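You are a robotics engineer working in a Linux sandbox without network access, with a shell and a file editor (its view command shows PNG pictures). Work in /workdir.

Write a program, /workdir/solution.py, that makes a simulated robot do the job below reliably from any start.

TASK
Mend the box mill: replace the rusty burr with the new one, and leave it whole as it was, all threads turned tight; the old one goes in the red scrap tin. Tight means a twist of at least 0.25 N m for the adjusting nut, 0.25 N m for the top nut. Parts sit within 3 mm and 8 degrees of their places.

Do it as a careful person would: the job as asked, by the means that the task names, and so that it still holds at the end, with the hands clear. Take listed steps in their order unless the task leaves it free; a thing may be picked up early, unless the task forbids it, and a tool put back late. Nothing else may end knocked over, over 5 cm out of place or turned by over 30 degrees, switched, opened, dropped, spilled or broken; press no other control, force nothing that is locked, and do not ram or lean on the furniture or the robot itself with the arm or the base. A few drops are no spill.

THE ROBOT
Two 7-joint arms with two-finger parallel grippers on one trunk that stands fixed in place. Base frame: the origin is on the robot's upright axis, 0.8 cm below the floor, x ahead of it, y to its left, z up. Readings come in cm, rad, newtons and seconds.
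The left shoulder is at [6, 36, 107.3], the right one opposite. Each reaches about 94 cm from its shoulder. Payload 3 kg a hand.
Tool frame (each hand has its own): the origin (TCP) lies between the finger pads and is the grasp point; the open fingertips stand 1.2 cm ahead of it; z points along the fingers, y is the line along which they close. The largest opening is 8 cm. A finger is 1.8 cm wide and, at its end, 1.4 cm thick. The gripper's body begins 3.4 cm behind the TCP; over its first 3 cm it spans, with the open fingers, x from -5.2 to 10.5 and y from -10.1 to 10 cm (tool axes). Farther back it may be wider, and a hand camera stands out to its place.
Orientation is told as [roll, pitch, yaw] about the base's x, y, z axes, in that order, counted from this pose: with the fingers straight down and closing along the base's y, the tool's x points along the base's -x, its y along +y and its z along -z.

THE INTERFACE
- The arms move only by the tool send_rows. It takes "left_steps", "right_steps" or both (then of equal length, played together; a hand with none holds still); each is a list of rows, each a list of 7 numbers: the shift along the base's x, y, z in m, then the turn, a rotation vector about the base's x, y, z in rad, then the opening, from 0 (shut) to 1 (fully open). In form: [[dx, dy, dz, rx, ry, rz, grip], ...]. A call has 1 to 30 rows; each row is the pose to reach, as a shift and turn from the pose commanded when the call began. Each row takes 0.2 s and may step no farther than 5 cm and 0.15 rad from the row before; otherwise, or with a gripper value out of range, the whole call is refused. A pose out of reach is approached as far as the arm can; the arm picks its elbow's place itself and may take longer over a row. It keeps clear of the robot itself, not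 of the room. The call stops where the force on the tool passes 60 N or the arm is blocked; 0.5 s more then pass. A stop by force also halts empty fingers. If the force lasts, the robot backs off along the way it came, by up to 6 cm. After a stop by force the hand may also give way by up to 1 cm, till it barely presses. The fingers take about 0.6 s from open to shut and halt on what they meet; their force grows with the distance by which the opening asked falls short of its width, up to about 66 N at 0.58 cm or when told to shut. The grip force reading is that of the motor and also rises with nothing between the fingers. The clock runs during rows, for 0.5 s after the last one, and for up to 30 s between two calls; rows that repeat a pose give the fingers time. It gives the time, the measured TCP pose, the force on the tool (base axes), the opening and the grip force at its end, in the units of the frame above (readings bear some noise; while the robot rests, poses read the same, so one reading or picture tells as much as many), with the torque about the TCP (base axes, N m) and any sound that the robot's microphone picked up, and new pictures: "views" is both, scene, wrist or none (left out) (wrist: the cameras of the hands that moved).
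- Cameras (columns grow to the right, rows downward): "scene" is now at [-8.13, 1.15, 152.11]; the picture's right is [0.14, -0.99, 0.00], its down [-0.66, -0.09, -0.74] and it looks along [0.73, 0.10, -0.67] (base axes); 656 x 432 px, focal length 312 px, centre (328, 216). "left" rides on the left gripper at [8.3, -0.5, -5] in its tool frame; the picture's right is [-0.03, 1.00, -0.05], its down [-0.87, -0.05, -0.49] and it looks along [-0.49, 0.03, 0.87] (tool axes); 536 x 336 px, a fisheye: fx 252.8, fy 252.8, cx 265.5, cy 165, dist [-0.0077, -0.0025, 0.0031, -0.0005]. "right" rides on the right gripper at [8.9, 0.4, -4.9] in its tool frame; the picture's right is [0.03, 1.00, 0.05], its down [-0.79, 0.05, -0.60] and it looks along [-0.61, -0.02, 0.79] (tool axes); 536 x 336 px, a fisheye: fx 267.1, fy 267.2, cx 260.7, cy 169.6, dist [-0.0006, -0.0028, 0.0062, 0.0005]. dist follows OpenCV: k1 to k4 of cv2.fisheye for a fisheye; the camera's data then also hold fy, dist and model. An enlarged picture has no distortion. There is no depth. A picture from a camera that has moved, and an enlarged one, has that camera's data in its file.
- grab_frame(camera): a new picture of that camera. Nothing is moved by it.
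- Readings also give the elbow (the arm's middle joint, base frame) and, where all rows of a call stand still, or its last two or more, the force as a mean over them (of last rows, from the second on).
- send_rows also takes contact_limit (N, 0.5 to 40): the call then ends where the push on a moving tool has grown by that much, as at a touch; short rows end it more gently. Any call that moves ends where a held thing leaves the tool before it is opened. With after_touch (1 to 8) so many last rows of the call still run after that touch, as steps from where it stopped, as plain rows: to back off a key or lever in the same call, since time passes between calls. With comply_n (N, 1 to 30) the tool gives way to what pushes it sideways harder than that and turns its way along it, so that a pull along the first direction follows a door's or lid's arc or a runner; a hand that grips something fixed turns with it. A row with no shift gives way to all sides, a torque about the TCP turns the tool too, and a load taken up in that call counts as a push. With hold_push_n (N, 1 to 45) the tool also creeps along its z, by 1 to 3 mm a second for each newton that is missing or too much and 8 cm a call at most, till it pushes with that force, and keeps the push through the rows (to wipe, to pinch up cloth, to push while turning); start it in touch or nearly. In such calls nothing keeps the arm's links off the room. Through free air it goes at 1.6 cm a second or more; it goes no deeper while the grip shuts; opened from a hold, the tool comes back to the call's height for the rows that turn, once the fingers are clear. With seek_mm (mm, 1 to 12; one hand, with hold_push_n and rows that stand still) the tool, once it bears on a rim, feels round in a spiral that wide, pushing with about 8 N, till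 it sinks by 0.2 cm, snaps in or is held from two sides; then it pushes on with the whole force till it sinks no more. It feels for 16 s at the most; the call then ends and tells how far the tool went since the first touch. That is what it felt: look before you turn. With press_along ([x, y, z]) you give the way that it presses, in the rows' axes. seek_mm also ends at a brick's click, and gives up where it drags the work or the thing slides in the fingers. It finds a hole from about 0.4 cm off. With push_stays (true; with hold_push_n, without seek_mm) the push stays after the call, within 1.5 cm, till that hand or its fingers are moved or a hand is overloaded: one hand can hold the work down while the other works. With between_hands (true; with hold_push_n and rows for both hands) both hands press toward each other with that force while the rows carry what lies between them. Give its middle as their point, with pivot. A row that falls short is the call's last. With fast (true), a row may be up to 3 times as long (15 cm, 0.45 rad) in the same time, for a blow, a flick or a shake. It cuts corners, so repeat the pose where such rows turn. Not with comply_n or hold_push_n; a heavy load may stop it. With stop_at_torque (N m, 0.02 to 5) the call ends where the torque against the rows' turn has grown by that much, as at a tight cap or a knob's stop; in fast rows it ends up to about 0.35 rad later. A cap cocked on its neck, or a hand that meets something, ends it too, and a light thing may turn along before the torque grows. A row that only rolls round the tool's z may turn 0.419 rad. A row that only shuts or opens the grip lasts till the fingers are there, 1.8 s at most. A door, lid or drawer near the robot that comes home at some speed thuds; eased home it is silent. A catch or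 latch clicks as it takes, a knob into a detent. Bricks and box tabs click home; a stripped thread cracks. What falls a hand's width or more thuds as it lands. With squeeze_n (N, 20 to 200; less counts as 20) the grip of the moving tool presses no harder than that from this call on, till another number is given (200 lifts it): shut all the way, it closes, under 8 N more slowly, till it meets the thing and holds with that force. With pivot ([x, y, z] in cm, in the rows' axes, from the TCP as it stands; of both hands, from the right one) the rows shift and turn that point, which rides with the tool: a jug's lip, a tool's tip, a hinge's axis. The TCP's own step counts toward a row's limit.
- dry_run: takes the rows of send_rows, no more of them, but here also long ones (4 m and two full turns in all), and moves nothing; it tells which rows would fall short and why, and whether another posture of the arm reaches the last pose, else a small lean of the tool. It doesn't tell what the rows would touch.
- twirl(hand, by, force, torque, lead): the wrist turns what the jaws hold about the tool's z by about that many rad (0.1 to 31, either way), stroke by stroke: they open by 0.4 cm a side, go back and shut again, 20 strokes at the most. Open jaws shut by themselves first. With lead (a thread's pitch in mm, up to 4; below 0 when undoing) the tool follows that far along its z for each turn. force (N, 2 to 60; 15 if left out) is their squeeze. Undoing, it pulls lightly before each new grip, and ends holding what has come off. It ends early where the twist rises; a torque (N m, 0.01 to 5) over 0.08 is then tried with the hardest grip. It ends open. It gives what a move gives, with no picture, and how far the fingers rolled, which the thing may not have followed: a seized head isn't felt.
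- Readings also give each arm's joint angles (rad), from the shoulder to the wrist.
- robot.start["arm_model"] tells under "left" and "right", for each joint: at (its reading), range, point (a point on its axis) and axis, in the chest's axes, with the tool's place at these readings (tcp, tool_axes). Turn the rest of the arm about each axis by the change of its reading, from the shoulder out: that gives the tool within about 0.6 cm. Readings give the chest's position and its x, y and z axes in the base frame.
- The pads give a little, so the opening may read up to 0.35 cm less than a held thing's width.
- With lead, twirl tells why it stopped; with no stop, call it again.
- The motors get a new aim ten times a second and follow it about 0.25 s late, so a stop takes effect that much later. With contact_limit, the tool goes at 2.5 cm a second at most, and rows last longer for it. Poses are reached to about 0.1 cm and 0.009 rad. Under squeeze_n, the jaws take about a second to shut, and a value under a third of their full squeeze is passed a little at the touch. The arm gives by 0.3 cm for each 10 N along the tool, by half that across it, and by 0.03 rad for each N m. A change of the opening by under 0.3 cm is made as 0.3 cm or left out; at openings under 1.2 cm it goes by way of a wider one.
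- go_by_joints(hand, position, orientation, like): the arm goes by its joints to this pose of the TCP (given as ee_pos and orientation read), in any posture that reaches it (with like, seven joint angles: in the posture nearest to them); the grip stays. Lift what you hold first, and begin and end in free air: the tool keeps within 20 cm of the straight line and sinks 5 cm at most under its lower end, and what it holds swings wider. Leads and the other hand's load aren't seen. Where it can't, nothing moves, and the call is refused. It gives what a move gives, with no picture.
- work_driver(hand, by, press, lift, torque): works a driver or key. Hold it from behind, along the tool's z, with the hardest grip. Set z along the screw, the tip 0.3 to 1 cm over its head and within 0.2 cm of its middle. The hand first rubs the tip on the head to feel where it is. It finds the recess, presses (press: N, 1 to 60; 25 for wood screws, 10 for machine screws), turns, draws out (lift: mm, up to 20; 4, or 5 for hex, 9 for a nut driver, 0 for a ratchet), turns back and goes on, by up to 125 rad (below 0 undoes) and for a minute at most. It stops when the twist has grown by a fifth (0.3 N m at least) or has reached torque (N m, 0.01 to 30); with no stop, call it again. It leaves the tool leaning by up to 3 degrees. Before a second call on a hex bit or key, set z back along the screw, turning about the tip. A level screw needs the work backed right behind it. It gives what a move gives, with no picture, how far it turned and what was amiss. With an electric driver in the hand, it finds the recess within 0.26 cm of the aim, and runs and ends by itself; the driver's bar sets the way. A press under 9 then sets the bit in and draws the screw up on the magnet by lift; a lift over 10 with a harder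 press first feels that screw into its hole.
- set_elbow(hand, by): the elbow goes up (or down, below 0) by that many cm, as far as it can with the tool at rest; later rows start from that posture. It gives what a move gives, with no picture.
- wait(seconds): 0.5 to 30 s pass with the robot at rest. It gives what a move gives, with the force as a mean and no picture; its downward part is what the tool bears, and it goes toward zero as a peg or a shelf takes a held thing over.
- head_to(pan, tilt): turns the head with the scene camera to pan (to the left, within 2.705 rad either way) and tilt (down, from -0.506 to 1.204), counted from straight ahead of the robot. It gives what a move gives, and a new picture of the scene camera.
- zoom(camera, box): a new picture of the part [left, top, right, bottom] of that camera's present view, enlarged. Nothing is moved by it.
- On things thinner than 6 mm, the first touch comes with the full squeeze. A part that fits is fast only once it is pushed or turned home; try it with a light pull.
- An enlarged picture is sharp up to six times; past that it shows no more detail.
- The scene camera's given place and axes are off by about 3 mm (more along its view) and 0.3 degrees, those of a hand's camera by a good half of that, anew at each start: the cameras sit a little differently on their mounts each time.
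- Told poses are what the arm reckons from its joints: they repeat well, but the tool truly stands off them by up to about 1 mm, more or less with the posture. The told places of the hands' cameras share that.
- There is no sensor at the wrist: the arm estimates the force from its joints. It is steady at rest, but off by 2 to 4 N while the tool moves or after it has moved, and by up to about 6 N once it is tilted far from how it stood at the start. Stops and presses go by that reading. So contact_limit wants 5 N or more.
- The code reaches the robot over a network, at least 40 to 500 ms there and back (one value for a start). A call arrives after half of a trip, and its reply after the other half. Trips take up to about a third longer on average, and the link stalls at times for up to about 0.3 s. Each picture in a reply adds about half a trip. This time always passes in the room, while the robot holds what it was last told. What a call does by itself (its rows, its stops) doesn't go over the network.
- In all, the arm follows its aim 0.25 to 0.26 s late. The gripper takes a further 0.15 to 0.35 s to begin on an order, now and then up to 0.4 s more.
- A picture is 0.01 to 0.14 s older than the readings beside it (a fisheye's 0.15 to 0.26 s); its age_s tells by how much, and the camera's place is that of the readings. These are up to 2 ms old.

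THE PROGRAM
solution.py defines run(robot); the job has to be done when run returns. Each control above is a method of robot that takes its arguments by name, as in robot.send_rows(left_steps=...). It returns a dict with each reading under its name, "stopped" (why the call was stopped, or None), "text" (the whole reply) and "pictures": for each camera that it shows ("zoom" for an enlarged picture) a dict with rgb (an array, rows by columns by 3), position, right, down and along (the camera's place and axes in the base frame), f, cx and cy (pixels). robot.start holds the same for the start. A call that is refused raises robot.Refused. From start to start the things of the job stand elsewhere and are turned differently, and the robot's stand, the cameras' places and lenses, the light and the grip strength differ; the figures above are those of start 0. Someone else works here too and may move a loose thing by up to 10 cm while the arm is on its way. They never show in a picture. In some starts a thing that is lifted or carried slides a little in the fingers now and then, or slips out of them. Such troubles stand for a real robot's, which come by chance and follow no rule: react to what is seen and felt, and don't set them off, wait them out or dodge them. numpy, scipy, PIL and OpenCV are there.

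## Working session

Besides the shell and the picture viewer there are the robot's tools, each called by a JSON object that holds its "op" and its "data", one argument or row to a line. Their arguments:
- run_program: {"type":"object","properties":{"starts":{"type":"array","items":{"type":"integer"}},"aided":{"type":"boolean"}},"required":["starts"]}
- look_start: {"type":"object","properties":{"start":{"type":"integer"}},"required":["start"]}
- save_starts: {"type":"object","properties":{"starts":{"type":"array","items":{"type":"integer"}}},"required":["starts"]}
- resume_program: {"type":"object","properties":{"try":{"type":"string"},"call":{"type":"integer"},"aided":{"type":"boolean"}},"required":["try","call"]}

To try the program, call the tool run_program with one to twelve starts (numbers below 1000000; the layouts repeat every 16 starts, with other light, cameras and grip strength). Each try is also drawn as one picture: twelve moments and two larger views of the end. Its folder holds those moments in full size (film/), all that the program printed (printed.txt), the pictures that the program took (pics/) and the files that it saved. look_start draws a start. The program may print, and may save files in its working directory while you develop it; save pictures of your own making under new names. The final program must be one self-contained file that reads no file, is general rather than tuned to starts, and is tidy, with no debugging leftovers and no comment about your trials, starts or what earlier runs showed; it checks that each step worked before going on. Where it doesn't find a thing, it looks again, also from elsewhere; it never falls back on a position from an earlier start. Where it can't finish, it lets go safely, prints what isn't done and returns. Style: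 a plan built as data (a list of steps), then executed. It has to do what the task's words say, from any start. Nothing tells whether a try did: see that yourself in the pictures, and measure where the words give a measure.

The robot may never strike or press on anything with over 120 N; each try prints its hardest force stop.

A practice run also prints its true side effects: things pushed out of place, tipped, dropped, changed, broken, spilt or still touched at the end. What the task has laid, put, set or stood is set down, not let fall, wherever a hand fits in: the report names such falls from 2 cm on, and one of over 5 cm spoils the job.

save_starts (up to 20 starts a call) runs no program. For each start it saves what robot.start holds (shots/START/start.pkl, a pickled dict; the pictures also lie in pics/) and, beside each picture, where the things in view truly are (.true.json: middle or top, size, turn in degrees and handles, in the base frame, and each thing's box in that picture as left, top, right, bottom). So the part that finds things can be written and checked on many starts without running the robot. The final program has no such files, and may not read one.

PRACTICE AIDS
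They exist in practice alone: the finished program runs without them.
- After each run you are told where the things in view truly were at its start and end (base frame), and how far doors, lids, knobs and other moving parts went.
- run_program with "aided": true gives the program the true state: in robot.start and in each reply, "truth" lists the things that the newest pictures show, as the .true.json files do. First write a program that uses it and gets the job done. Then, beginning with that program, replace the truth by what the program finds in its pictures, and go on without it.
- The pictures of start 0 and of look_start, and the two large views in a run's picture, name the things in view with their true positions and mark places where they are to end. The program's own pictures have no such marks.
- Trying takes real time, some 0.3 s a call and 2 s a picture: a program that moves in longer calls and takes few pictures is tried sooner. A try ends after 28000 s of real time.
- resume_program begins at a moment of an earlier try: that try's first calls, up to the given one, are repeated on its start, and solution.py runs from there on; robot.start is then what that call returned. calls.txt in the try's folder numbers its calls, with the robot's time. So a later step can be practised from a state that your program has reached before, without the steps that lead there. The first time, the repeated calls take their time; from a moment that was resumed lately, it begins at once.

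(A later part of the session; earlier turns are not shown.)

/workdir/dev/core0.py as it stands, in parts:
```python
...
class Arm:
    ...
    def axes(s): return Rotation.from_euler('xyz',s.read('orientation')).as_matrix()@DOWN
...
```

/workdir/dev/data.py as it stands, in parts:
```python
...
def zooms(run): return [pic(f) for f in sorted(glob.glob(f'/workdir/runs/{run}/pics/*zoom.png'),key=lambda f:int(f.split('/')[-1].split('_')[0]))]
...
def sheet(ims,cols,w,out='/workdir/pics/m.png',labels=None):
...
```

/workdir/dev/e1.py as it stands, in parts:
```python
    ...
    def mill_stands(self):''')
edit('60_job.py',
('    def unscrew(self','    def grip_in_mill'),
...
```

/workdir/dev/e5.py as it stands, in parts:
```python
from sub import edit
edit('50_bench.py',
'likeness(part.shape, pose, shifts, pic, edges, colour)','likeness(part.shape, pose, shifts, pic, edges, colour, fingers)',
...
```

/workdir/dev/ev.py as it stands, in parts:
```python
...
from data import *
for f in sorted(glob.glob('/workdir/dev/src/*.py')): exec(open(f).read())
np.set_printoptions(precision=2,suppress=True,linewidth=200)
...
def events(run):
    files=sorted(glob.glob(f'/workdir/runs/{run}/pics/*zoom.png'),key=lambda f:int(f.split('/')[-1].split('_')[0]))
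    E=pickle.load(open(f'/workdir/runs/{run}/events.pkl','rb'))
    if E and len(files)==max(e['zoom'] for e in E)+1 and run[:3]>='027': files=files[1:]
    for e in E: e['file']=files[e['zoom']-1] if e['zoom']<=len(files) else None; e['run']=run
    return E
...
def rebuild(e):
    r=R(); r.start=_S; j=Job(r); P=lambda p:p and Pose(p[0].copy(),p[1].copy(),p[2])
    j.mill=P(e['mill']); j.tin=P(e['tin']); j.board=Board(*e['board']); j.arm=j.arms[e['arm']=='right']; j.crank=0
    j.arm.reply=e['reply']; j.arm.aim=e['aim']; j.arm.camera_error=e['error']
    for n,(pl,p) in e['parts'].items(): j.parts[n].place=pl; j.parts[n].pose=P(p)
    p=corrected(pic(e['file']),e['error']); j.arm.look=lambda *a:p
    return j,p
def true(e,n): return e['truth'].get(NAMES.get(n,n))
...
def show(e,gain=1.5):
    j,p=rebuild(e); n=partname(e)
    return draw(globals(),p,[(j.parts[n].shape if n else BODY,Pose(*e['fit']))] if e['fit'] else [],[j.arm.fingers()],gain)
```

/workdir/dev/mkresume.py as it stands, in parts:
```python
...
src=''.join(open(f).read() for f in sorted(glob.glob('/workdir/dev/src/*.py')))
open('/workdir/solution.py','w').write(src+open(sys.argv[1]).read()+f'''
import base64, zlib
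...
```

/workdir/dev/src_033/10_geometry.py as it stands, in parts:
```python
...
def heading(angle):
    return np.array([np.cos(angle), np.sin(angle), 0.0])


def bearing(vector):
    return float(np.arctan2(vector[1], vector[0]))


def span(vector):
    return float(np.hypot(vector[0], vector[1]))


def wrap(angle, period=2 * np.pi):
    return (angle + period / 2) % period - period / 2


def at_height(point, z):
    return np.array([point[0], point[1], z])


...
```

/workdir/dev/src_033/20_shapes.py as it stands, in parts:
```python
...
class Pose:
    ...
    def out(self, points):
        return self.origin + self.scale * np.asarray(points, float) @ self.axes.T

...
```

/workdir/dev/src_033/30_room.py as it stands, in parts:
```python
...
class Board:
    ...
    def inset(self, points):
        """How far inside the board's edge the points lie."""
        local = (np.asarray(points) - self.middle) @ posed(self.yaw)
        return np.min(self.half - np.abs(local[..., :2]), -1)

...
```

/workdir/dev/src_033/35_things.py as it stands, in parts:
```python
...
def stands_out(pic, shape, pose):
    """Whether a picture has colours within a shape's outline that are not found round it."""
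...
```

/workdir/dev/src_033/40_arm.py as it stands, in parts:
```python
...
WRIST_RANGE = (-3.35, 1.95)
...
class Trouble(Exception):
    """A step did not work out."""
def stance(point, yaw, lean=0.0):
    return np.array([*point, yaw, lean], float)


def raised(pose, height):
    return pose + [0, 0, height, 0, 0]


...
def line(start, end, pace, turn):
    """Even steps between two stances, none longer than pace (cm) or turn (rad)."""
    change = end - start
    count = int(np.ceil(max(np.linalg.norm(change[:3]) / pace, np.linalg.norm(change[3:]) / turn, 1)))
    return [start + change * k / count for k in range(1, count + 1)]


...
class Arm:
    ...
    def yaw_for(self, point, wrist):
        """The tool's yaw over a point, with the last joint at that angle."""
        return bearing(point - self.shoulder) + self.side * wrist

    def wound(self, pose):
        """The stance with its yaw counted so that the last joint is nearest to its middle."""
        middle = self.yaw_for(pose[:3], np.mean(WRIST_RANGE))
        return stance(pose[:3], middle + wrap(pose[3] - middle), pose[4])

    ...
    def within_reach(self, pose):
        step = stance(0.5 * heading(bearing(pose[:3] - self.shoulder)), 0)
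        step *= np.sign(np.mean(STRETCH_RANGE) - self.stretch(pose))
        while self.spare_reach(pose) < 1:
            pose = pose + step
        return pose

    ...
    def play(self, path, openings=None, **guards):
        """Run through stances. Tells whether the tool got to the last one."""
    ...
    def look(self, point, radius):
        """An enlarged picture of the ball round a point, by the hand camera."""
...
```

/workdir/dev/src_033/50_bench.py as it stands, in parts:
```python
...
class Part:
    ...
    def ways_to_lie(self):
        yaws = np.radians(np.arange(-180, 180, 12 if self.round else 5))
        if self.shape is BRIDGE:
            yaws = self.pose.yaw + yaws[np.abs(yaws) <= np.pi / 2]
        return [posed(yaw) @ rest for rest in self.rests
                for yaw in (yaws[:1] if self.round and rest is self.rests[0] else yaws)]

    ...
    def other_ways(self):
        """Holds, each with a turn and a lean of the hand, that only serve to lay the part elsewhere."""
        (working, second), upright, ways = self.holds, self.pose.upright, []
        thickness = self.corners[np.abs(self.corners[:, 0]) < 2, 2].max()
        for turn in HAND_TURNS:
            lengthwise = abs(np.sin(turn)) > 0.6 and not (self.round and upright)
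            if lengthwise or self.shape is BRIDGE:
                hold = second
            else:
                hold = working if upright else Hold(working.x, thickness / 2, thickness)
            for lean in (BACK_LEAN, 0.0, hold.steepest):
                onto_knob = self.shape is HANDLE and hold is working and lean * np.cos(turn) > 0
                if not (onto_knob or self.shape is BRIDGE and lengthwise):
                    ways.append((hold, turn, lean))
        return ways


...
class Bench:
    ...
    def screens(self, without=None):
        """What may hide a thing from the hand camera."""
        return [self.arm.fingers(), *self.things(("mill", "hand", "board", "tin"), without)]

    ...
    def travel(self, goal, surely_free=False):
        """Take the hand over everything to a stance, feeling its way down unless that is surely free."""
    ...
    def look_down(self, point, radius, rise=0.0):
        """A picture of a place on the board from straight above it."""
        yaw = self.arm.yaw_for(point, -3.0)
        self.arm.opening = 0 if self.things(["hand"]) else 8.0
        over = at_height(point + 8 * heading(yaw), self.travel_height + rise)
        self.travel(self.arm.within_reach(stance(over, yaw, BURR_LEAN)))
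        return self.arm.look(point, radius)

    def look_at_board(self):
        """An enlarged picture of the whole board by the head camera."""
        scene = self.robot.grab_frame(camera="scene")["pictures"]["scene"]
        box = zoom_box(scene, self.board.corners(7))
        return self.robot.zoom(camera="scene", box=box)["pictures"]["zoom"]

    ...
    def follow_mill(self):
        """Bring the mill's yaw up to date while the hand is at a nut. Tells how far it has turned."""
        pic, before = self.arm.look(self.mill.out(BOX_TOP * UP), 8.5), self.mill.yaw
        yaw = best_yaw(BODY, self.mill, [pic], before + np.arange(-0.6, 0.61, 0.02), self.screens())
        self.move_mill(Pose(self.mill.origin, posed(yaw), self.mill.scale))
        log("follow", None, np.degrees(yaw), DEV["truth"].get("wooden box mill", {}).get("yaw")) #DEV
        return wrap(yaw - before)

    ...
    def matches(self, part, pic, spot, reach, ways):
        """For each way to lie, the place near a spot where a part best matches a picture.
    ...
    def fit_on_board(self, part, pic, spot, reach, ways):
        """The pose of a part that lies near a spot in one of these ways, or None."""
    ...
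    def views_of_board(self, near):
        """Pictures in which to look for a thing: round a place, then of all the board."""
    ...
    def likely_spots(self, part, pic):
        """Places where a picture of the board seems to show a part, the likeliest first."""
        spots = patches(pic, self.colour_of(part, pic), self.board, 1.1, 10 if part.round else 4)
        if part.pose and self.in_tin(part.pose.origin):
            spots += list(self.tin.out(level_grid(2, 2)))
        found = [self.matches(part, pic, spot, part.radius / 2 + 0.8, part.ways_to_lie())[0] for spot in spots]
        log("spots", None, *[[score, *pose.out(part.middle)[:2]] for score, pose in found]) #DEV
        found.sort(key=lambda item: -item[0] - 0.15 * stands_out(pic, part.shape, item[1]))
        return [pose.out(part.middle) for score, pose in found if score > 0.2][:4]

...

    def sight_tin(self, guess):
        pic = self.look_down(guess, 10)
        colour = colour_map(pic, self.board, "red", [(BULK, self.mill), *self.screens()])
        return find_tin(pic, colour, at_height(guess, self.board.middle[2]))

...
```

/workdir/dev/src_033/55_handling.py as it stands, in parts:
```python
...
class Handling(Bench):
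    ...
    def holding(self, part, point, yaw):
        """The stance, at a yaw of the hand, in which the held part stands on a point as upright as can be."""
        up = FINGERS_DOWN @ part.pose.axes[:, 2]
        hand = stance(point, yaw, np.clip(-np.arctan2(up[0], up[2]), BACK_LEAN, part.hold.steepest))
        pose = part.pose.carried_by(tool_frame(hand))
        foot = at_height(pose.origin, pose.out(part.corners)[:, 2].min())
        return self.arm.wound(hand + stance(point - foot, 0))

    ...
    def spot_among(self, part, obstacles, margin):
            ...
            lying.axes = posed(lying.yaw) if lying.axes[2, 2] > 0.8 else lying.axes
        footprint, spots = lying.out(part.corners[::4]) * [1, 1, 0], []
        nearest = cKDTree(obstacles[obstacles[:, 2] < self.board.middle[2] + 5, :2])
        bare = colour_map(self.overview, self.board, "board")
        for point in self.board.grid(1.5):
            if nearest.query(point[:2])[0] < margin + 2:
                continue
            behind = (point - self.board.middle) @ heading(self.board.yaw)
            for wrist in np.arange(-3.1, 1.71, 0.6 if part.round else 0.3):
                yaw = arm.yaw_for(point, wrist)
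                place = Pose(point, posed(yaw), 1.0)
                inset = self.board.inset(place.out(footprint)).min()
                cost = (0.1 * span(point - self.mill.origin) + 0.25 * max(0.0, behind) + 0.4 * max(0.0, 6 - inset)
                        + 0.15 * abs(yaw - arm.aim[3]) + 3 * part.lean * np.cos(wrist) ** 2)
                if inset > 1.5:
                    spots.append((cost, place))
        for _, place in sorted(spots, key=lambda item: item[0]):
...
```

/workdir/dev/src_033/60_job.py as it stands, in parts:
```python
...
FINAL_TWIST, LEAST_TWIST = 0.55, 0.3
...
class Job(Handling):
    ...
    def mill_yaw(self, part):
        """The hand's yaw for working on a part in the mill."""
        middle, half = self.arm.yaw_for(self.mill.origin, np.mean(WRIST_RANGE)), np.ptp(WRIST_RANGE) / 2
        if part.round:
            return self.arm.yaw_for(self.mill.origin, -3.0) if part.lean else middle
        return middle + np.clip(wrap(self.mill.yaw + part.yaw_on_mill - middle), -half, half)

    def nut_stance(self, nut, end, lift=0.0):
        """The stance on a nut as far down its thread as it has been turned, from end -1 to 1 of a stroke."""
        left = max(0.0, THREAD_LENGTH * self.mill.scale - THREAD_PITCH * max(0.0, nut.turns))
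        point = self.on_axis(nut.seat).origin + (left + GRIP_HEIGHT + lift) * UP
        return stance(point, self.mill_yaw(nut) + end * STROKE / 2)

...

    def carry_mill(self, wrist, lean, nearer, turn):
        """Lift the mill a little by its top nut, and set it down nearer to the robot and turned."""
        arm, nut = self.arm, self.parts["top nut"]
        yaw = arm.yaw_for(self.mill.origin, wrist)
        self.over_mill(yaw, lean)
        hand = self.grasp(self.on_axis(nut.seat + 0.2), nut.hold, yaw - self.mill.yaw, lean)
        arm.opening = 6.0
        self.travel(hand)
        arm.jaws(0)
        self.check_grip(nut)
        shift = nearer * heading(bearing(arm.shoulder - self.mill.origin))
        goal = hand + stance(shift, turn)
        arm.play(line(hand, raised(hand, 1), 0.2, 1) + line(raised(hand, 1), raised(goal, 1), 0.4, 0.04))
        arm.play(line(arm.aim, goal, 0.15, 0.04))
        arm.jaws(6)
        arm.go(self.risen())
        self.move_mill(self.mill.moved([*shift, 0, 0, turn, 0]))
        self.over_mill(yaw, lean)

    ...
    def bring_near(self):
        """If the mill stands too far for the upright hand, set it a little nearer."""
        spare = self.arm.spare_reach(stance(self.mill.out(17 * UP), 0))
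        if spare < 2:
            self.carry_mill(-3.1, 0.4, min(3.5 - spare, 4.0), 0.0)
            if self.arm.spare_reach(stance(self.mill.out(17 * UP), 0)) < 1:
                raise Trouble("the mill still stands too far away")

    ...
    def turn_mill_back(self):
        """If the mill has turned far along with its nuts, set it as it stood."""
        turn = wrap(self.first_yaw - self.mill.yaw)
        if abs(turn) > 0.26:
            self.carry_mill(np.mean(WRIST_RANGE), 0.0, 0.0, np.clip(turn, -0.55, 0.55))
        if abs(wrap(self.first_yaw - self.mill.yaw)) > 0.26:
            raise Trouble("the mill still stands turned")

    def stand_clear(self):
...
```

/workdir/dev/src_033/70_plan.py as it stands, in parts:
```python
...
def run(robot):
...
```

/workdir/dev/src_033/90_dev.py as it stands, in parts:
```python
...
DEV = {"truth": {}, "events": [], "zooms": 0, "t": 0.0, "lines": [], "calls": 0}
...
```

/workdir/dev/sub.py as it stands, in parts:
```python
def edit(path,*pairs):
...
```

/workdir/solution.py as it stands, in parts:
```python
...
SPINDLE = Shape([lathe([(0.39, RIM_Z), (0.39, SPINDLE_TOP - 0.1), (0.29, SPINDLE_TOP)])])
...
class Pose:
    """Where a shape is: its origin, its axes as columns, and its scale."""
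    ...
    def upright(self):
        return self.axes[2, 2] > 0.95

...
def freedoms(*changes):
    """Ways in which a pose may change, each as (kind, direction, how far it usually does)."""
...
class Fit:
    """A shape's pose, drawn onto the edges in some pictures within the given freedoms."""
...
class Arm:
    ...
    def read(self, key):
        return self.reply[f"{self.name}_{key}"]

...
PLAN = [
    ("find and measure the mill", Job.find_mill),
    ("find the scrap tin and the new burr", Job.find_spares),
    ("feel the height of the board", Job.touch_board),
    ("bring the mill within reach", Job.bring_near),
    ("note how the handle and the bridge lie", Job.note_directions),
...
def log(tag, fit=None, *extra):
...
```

```bash
cd /workdir; awk '/== twist/{f=1} f{print}' runs/033_start11/log.txt | grep '^    ' | head -9| cut -c1-200; grep -v '^    ' runs/033_start11/log.txt | head -11 | cut -c1-150; cd dev; python3 - <<'E'
from ev import *
E=events('033_start16')
L=[e for e in E if e['tag'].startswith(('on board new','spots')) and e['call'] in (19,21,157,161)]
sheet([show(e,1.2) for e in L],4,400,labels=[e['call'] for e in L])
E
```

```text
    361 t956.7 n6 p[74.46, 21.83, 99.31] d[ 0.02  0.01 -0.  ] o[0.002, -0.002, -0.906] F[-1.8, -0.4, 0.9] Tz-0.02 w7.94 q7 -0.686 e[ 29  32 130] {} 
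    363 t959.7 n3 p[74.46, 21.83, 99.31] d[ 0.04 -0.03 -0.  ] o[0.002, -0.002, -0.904] F[-1.7, -0.5, 0.9] Tz-0.01 w5.95 q7 -0.684 e[ 29  32 130] {} 
    364 t962.5 n10 p[74.41, 21.83, 94.47] d[-0.01 -0.03  0.04] o[0.002, -0.002, -0.904] F[-0.9, -2.2, -1.7] Tz0.22 w5.95 q7 -0.681 e[ 30  32 129] {'contact_limit': 10} 
    365 t964.4 n2 p[74.42, 21.86, 94.45] d[ 0.   -0.    0.02] o[0.002, -0.002, -0.904] F[-0.7, -1.7, -1.9] Tz0.22 w2.47 q7 -0.682 e[ 30  32 129] {'squeeze_n': 200} 
    366 t967.8 n13 p[74.46, 21.84, 94.8] d[ 0.04 -0.02 -0.63] o[-0.002, 0.005, -0.616] F[0.0, -1.2, -20.1] Tz-0.04 w2.34 q7 -0.408 e[ 30  31 129] {} 
    367 t970.0 n7 p[74.5, 21.87, 94.76] d[0.08 0.01 0.33] o[0.0, 0.002, -0.616] F[0.3, -0.2, 1.7] Tz-0.05 w2.34 q7 -0.412 e[ 30  31 129] {} 
    368 t971.6 n2 p[74.4, 21.87, 94.44] d[-0.02  0.01  0.01] o[0.0, 0.002, -0.616] F[-1.4, -0.8, -1.4] Tz-0.02 w6.04 q7 -0.412 e[ 30  31 129] {'squeeze_n': 200} 
    369 t973.0 n3 p[74.38, 21.86, 99.3] d[-0.04 -0.   -0.01] o[0.0, 0.002, -0.616] F[-3.0, -1.4, -2.8] Tz-0.07 w6.04 q7 -0.41 e[ 29  31 130] {} 
    370 t975.1 n5 p[74.39, 21.85, 99.31] d[-0.03 -0.01 -0.  ] o[0.0, 0.002, -0.906] F[-2.2, 1.5, -1.2] Tz0.09 w8.0 q7 -0.684 e[ 29  32 130] {} 
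[0 t0 z0] == find and measure the mill | 
[17 t31 z7] == find the scrap tin and the new burr | 
[19 t37 z8] spots | [ 0.4  62.2  21.54] [ 0.21 75.85  2.9 ] [ 0.3  73.8  -5.72] [ 0.22 68.63 -2.84] [ 0.27 68.97  3.57] [  0.35  93.46 -12.15] [ 0.11 
[21 t41 z9] on board new burr sup 0.69 yaw -180.0 tilt 0.0 err [-0.08  0.03 -0.05] true yaw 133.0 tilt 0 | 0.84 [0.69 0.24 0.23]
[21 t41 z9] == feel the height of the board | 
[27 t65 z9] == bring the mill within reach | 
[27 t65 z9] == note how the handle and the bridge lie | 
[29 t69 z10] mill sup 0.70 yaw -87.9 tilt 0.0 err [-0.04 -0.01 -0.01] true yaw -88.0 tilt 0 | 0.88
[29 t69 z10] on mill handle sup 0.53 yaw -88.2 tilt 1.0 err [ 0.04  0.04 -0.02] true yaw -88.0 tilt 0 | 
[29 t69 z10] on mill handle sup 0.54 yaw -88.6 tilt 3.5 err [ 0.02 -0.12 -0.36] true yaw -88.0 tilt 0 | 
[29 t69 z10] == take off the top nut | 
```

View /workdir/pics/m.png

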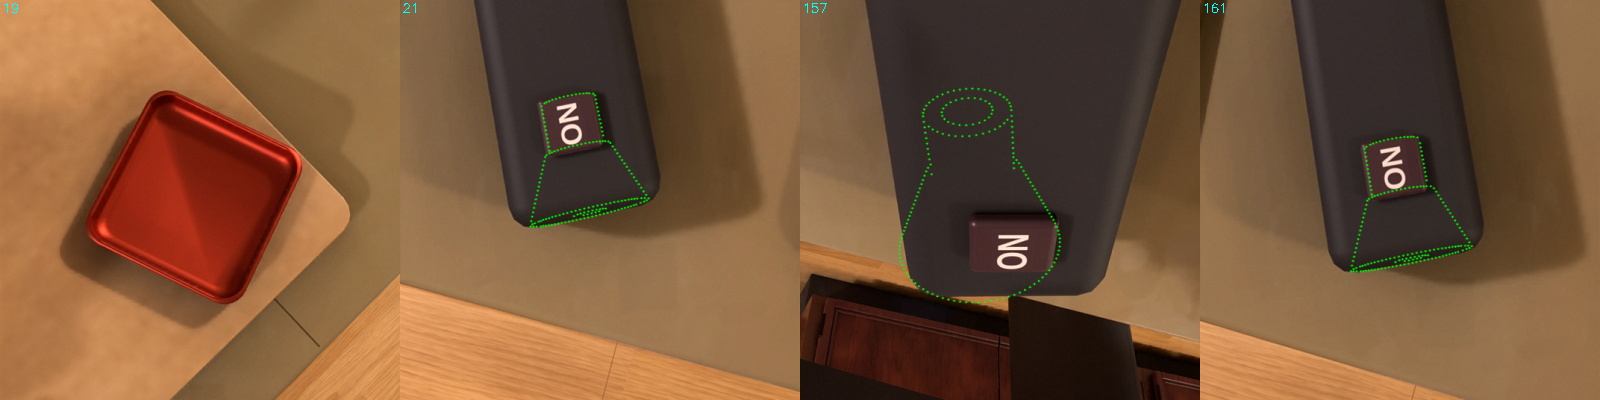

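```bash
cd /workdir/dev; python3 - <<'E'
from sub import edit
edit('50_bench.py','''    def look_at_board(self):''','''    def look_aslant(self, point, radius):
        """A slanting picture of a place on the board, from a side where the mill is not in the way."""
        yaw = self.arm.yaw_near(point, bearing(self.mill.origin - point))
        self.travel(self.arm.within_reach(stance(at_height(point - 7 * heading(yaw), self.travel_height), yaw)))
        return self.arm.look(point, radius)

    def look_at_board(self):''',
('''        found.sort(key''','''    def sight_tin'''),'''        found.sort(key=lambda item: 0.15 * (self.board.inset(item[1].origin) < 0)
                   - 0.15 * stands_out(pic, part.shape, item[1]) - item[0])
        return [pose.out(part.middle) for score, pose in found if score > 0.2][:4]

    def inspect(self, part, spot):
        """A part's pose near a spot, or None. Unless it stands on the board, two views must agree."""
        pose = self.fit_on_board(part, self.look_down(spot, part.radius + 3.5), spot, 2.4, part.ways_to_lie())
        if pose is None or pose.upright and self.board.inset(pose.origin) > 0:
            return pose
        middle = pose.out(part.middle)
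        return self.fit_on_board(part, self.look_aslant(middle, part.radius + 2), middle, 0.5, [pose.axes]) and pose

    def search(self, part):
        """Find a part that lies somewhere on the board or close by it."""
        for pic in self.views_of_board(part.pose and part.pose.out(part.middle)):
            for spot in self.likely_spots(part, pic):
                pose = self.inspect(part, spot)
                if pose:
                    part.place, part.pose = "board", pose
                    return
        raise Trouble(f"the {part.name} is not to be found")

''')
edit('40_arm.py','''    def wound(self, pose):''','''    def yaw_near(self, point, yaw):
        """The nearest to a yaw that the last joint allows the tool over a point."""
        middle, half = self.yaw_for(point, np.mean(WRIST_RANGE)), np.ptp(WRIST_RANGE) / 2
        return middle + np.clip(wrap(yaw - middle), -half, half)

    def wound(self, pose):''')
edit('60_job.py',('''        middle, half = self.arm.yaw_for''','''    def nut_stance'''),'''        if part.round:
            return self.arm.yaw_for(self.mill.origin, -3.0 if part.lean else np.mean(WRIST_RANGE))
        return self.arm.yaw_near(self.mill.origin, self.mill.yaw + part.yaw_on_mill)

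''','''    def carry_mill(self, wrist, lean, nearer, turn):
        """Lift the mill a little by its top nut, and set it down nearer to the robot and turned."""''',
'''    def carry_mill(self, wrist, lean, nearer):
        """Lift the mill a little by its top nut, and set it down that much nearer, turned as at first."""''',
'''        shift = nearer * heading(bearing(arm.shoulder - self.mill.origin))
        goal = hand + stance(shift, turn)
        arm.play(line(hand, raised(hand, 1), 0.2, 1) + line(raised(hand, 1), raised(goal, 1), 0.4, 0.04))
''','''        arm.play(line(hand, raised(hand, 1), 0.2, 1) + [raised(hand, 1)] * 6)
        self.follow_mill()
        shift = nearer * heading(bearing(arm.shoulder - self.mill.origin))
        turn = np.clip(wrap(self.first_yaw - self.mill.yaw), -0.55, 0.55)
        goal = hand + stance(shift, turn)
        arm.play(line(arm.aim, raised(goal, 1), 0.4, 0.04))
''','min(3.5 - spare, 4.0), 0.0)','min(3.5 - spare, 4.0))',
'''        turn = wrap(self.first_yaw - self.mill.yaw)
        if abs(turn) > 0.26:
            self.carry_mill(np.mean(WRIST_RANGE), 0.0, 0.0, np.clip(turn, -0.55, 0.55))
''','''        if abs(wrap(self.first_yaw - self.mill.yaw)) > 0.26:
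            self.carry_mill(np.mean(WRIST_RANGE), 0.0, 0.0)
''')
E
cat > t_first.py <<'E'
from ev import *
from multiprocessing import Pool
def one(run):
    E=events(run); e=[e for e in E if e['tin']][0]; j,p=rebuild(e); DEV['job']=j; c=np.array(true(E[0],'new burr')['centre'])
    part=j.parts['new burr']; part.place,part.pose='unknown',None
    sp=j.likely_spots(part,zooms(run)[0])
    return run[:3]+run[9:]+':'+str([i for i,s in enumerate(sp) if span(s-c)<2])
print(*Pool(2).map(one,[os.path.basename(r) for r in sorted(glob.glob('../runs/*')) if os.path.basename(r)[:3] in sys.argv[1:]]))
E
python3 t_first.py 016 021 024 026 033; grep -c . /dev/null; for r in ../runs/0{16,21,24,26,33}*; do awk '/== bring the mill/{a=$1} /== note how|== take off the top/{if(a&&$1!=a&&!d)print FILENAME; d=1}' $r/log.txt; done
```

```text
0161:[0] 01610:[0] 01611:[0] 01613:[0] 0163:[0] 0164:[0] 0166:[0] 0168:[0] 02112:[0] 02114:[0] 02115:[0] 02117:[0] 0212:[0] 0215:[0] 0217:[0] 0219:[0] 0240:[0] 02410:[0] 0242:[0] 0244:[0] 0247:[0] 0248:[0] 0260:[0] 02612:[0] 02614:[0] 02615:[0] 0263:[0, 3] 0265:[0] 0269:[0] 0331:[0] 03311:[0] 03313:[0] 03316:[0] 03320:[0] 0336:[0, 3]
0
../runs/016_start3/log.txt
../runs/026_start3/log.txt
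```

```bash
cd /workdir/dev
cat > src/00_head.py <<'E'
"""Mend the box mill: take it apart, swap the rusty burr for the new one, and put it together again.

The steps are listed in PLAN, at the end. Things are found by fitting their shapes to the cameras'
pictures; heights, seats and twists are felt.
"""
E
cat > final.py <<'E'
import glob,ast,re,collections
src=''.join(open(f).read() for f in sorted(glob.glob('/workdir/dev/src/*.py')) if '90_' not in f)
src=''.join(l for l in src.splitlines(True) if not l.rstrip().endswith('#DEV'))
src=re.sub(r'\n+(# -{20,})',r'\n\n\n\1',src).rstrip()+'\n'
open('/workdir/solution.py','w').write(src)
tree=ast.parse(src); words=collections.Counter(re.findall(r'[A-Za-z_]\w*',src))
for n in ast.walk(tree):
    if isinstance(n,(ast.FunctionDef,ast.ClassDef)) and words[n.name]<2: print('unused def',n.name)
    if isinstance(n,ast.Name) and isinstance(n.ctx,ast.Store) and words[n.id]<2: print('unused name',n.id)
    if isinstance(n,ast.FunctionDef):
        st={m.id for m in ast.walk(n) if isinstance(m,ast.Name) and isinstance(m.ctx,ast.Store)}|{a.arg for a in n.args.args}
        ld={m.id for m in ast.walk(n) if isinstance(m,ast.Name) and isinstance(m.ctx,ast.Load)}
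        for u in st-ld-{'_','self'}: print('unused local',n.name,u)
print(len(src.splitlines()),'lines; long:',[(i+1,len(l)) for i,l in enumerate(src.splitlines()) if len(l)>110], 'DEV' in src, 'log(' in src.replace('np.log(',''))
E
python3 final.py; awk 'length>110{print NR": "$0}' ../solution.py
```

```text
unused def run
1778 lines; long: [(830, 111), (843, 111), (975, 112), (1093, 113), (1154, 111), (1165, 116), (1305, 114), (1654, 116), (1695, 122)] False False
830:         return Pose(point - scale * at_height(axes @ self.middle, (self.corners @ axes[2]).min()), axes, scale)
843:         """Holds, each with a turn and a lean of the hand, that fit the part for the mill or get it upright."""
975:         self.travel(self.arm.within_reach(stance(at_height(point - 7 * heading(yaw), self.travel_height), yaw)))
1093:         fit = Fit(part.shape, guess, [pic], freedoms(*free), screens=[(SPINDLE, self.mill), *self.screens(part)])
1154:         found = [self.matches(part, pic, spot, part.radius / 2 + 0.8, part.ways_to_lie())[0] for spot in spots]
1165:         return self.fit_on_board(part, self.look_aslant(middle, part.radius + 2), middle, 0.5, [pose.axes]) and pose
1305:                 cost = (0.1 * span(point - self.mill.origin) + 0.25 * max(0.0, behind) + 0.4 * max(0.0, 6 - inset)
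1654:             hands = [self.holding(part, floor, self.arm.yaw_for(floor, wrist)) for wrist in np.arange(-3, 1.6, 0.2)]
1695:         print(f"The {name} took a twist of {twist:.2f} N m" + (", and may not be tight." if twist < LEAST_TWIST else "."))
```

```bash
cd /workdir/dev; python3 - <<'E'
from sub import edit
edit('50_bench.py',
'''        return Pose(point - scale * at_height(axes @ self.middle, (self.corners @ axes[2]).min()), axes, scale)
''','''        foot = at_height(axes @ self.middle, (self.corners @ axes[2]).min())
        return Pose(point - scale * foot, axes, scale)
''','Holds, each with a turn and a lean of the hand, that fit the part for the mill or get it upright.','Holds, with the hand\'s turn and lean, that fit the part for the mill or get it upright.',
'Holds, each with a turn and a lean of the hand, that only','Holds, with the hand\'s turn and lean, that only',
'''        self.travel(self.arm.within_reach(stance(at_height(point - 7 * heading(yaw), self.travel_height), yaw)))
''','''        before = at_height(point - 7 * heading(yaw), self.travel_height)
        self.travel(self.arm.within_reach(stance(before, yaw)))
''','''        fit = Fit(part.shape, guess, [pic], freedoms(*free), screens=[(SPINDLE, self.mill), *self.screens(part)])
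        log("on mill " + part.name, fit) #DEV
        return fit
''','''        screens = [(SPINDLE, self.mill), *self.screens(part)]
        log("on mill " + part.name, Fit(part.shape, guess, [pic], freedoms(*free), screens=screens)) #DEV
        return Fit(part.shape, guess, [pic], freedoms(*free), screens=screens)
''','''        found = [self.matches(part, pic, spot, part.radius / 2 + 0.8, part.ways_to_lie())[0] for spot in spots]
''','''        reach = part.radius / 2 + 0.8
        found = [self.matches(part, pic, spot, reach, part.ways_to_lie())[0] for spot in spots]
''','''        return self.fit_on_board(part, self.look_aslant(middle, part.radius + 2), middle, 0.5, [pose.axes]) and pose
''','''        again = self.fit_on_board(part, self.look_aslant(middle, part.radius + 2), middle, 0.5, [pose.axes])
        return pose if again else None
''')
edit('55_handling.py','''                cost = (0.1 * span(point - self.mill.origin) + 0.25 * max(0.0, behind) + 0.4 * max(0.0, 6 - inset)
                        + 0.15 * abs(yaw - arm.aim[3]) + 3 * part.lean * np.cos(wrist) ** 2)
''','''                cost = (far + 0.4 * max(0.0, 6 - inset) + 0.15 * abs(yaw - arm.aim[3])
                        + 3 * part.lean * np.cos(wrist) ** 2)
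''','''            for wrist in np.arange(-3.1, 1.71''','''            far = 0.1 * span(point - self.mill.origin) + 0.25 * max(0.0, behind)
            for wrist in np.arange(-3.1, 1.71''')
edit('60_job.py','''            hands = [self.holding(part, floor, self.arm.yaw_for(floor, wrist)) for wrist in np.arange(-3, 1.6, 0.2)]
''','''            yaws = self.arm.yaw_for(floor, np.arange(-3, 1.6, 0.2))
            hands = [self.holding(part, floor, yaw) for yaw in yaws]
''','''        print(f"The {name} took a twist of {twist:.2f} N m" + (", and may not be tight." if twist < LEAST_TWIST else "."))
''','''        doubt = ", and may not be tight" if twist < LEAST_TWIST else ""
        print(f"The {name} took a twist of {twist:.2f} N m{doubt}.")
''')
E
python3 final.py; cd ..; cat dev/src/*.py > solution.py
```

```text
unused def run
1785 lines; long: [] False False
```

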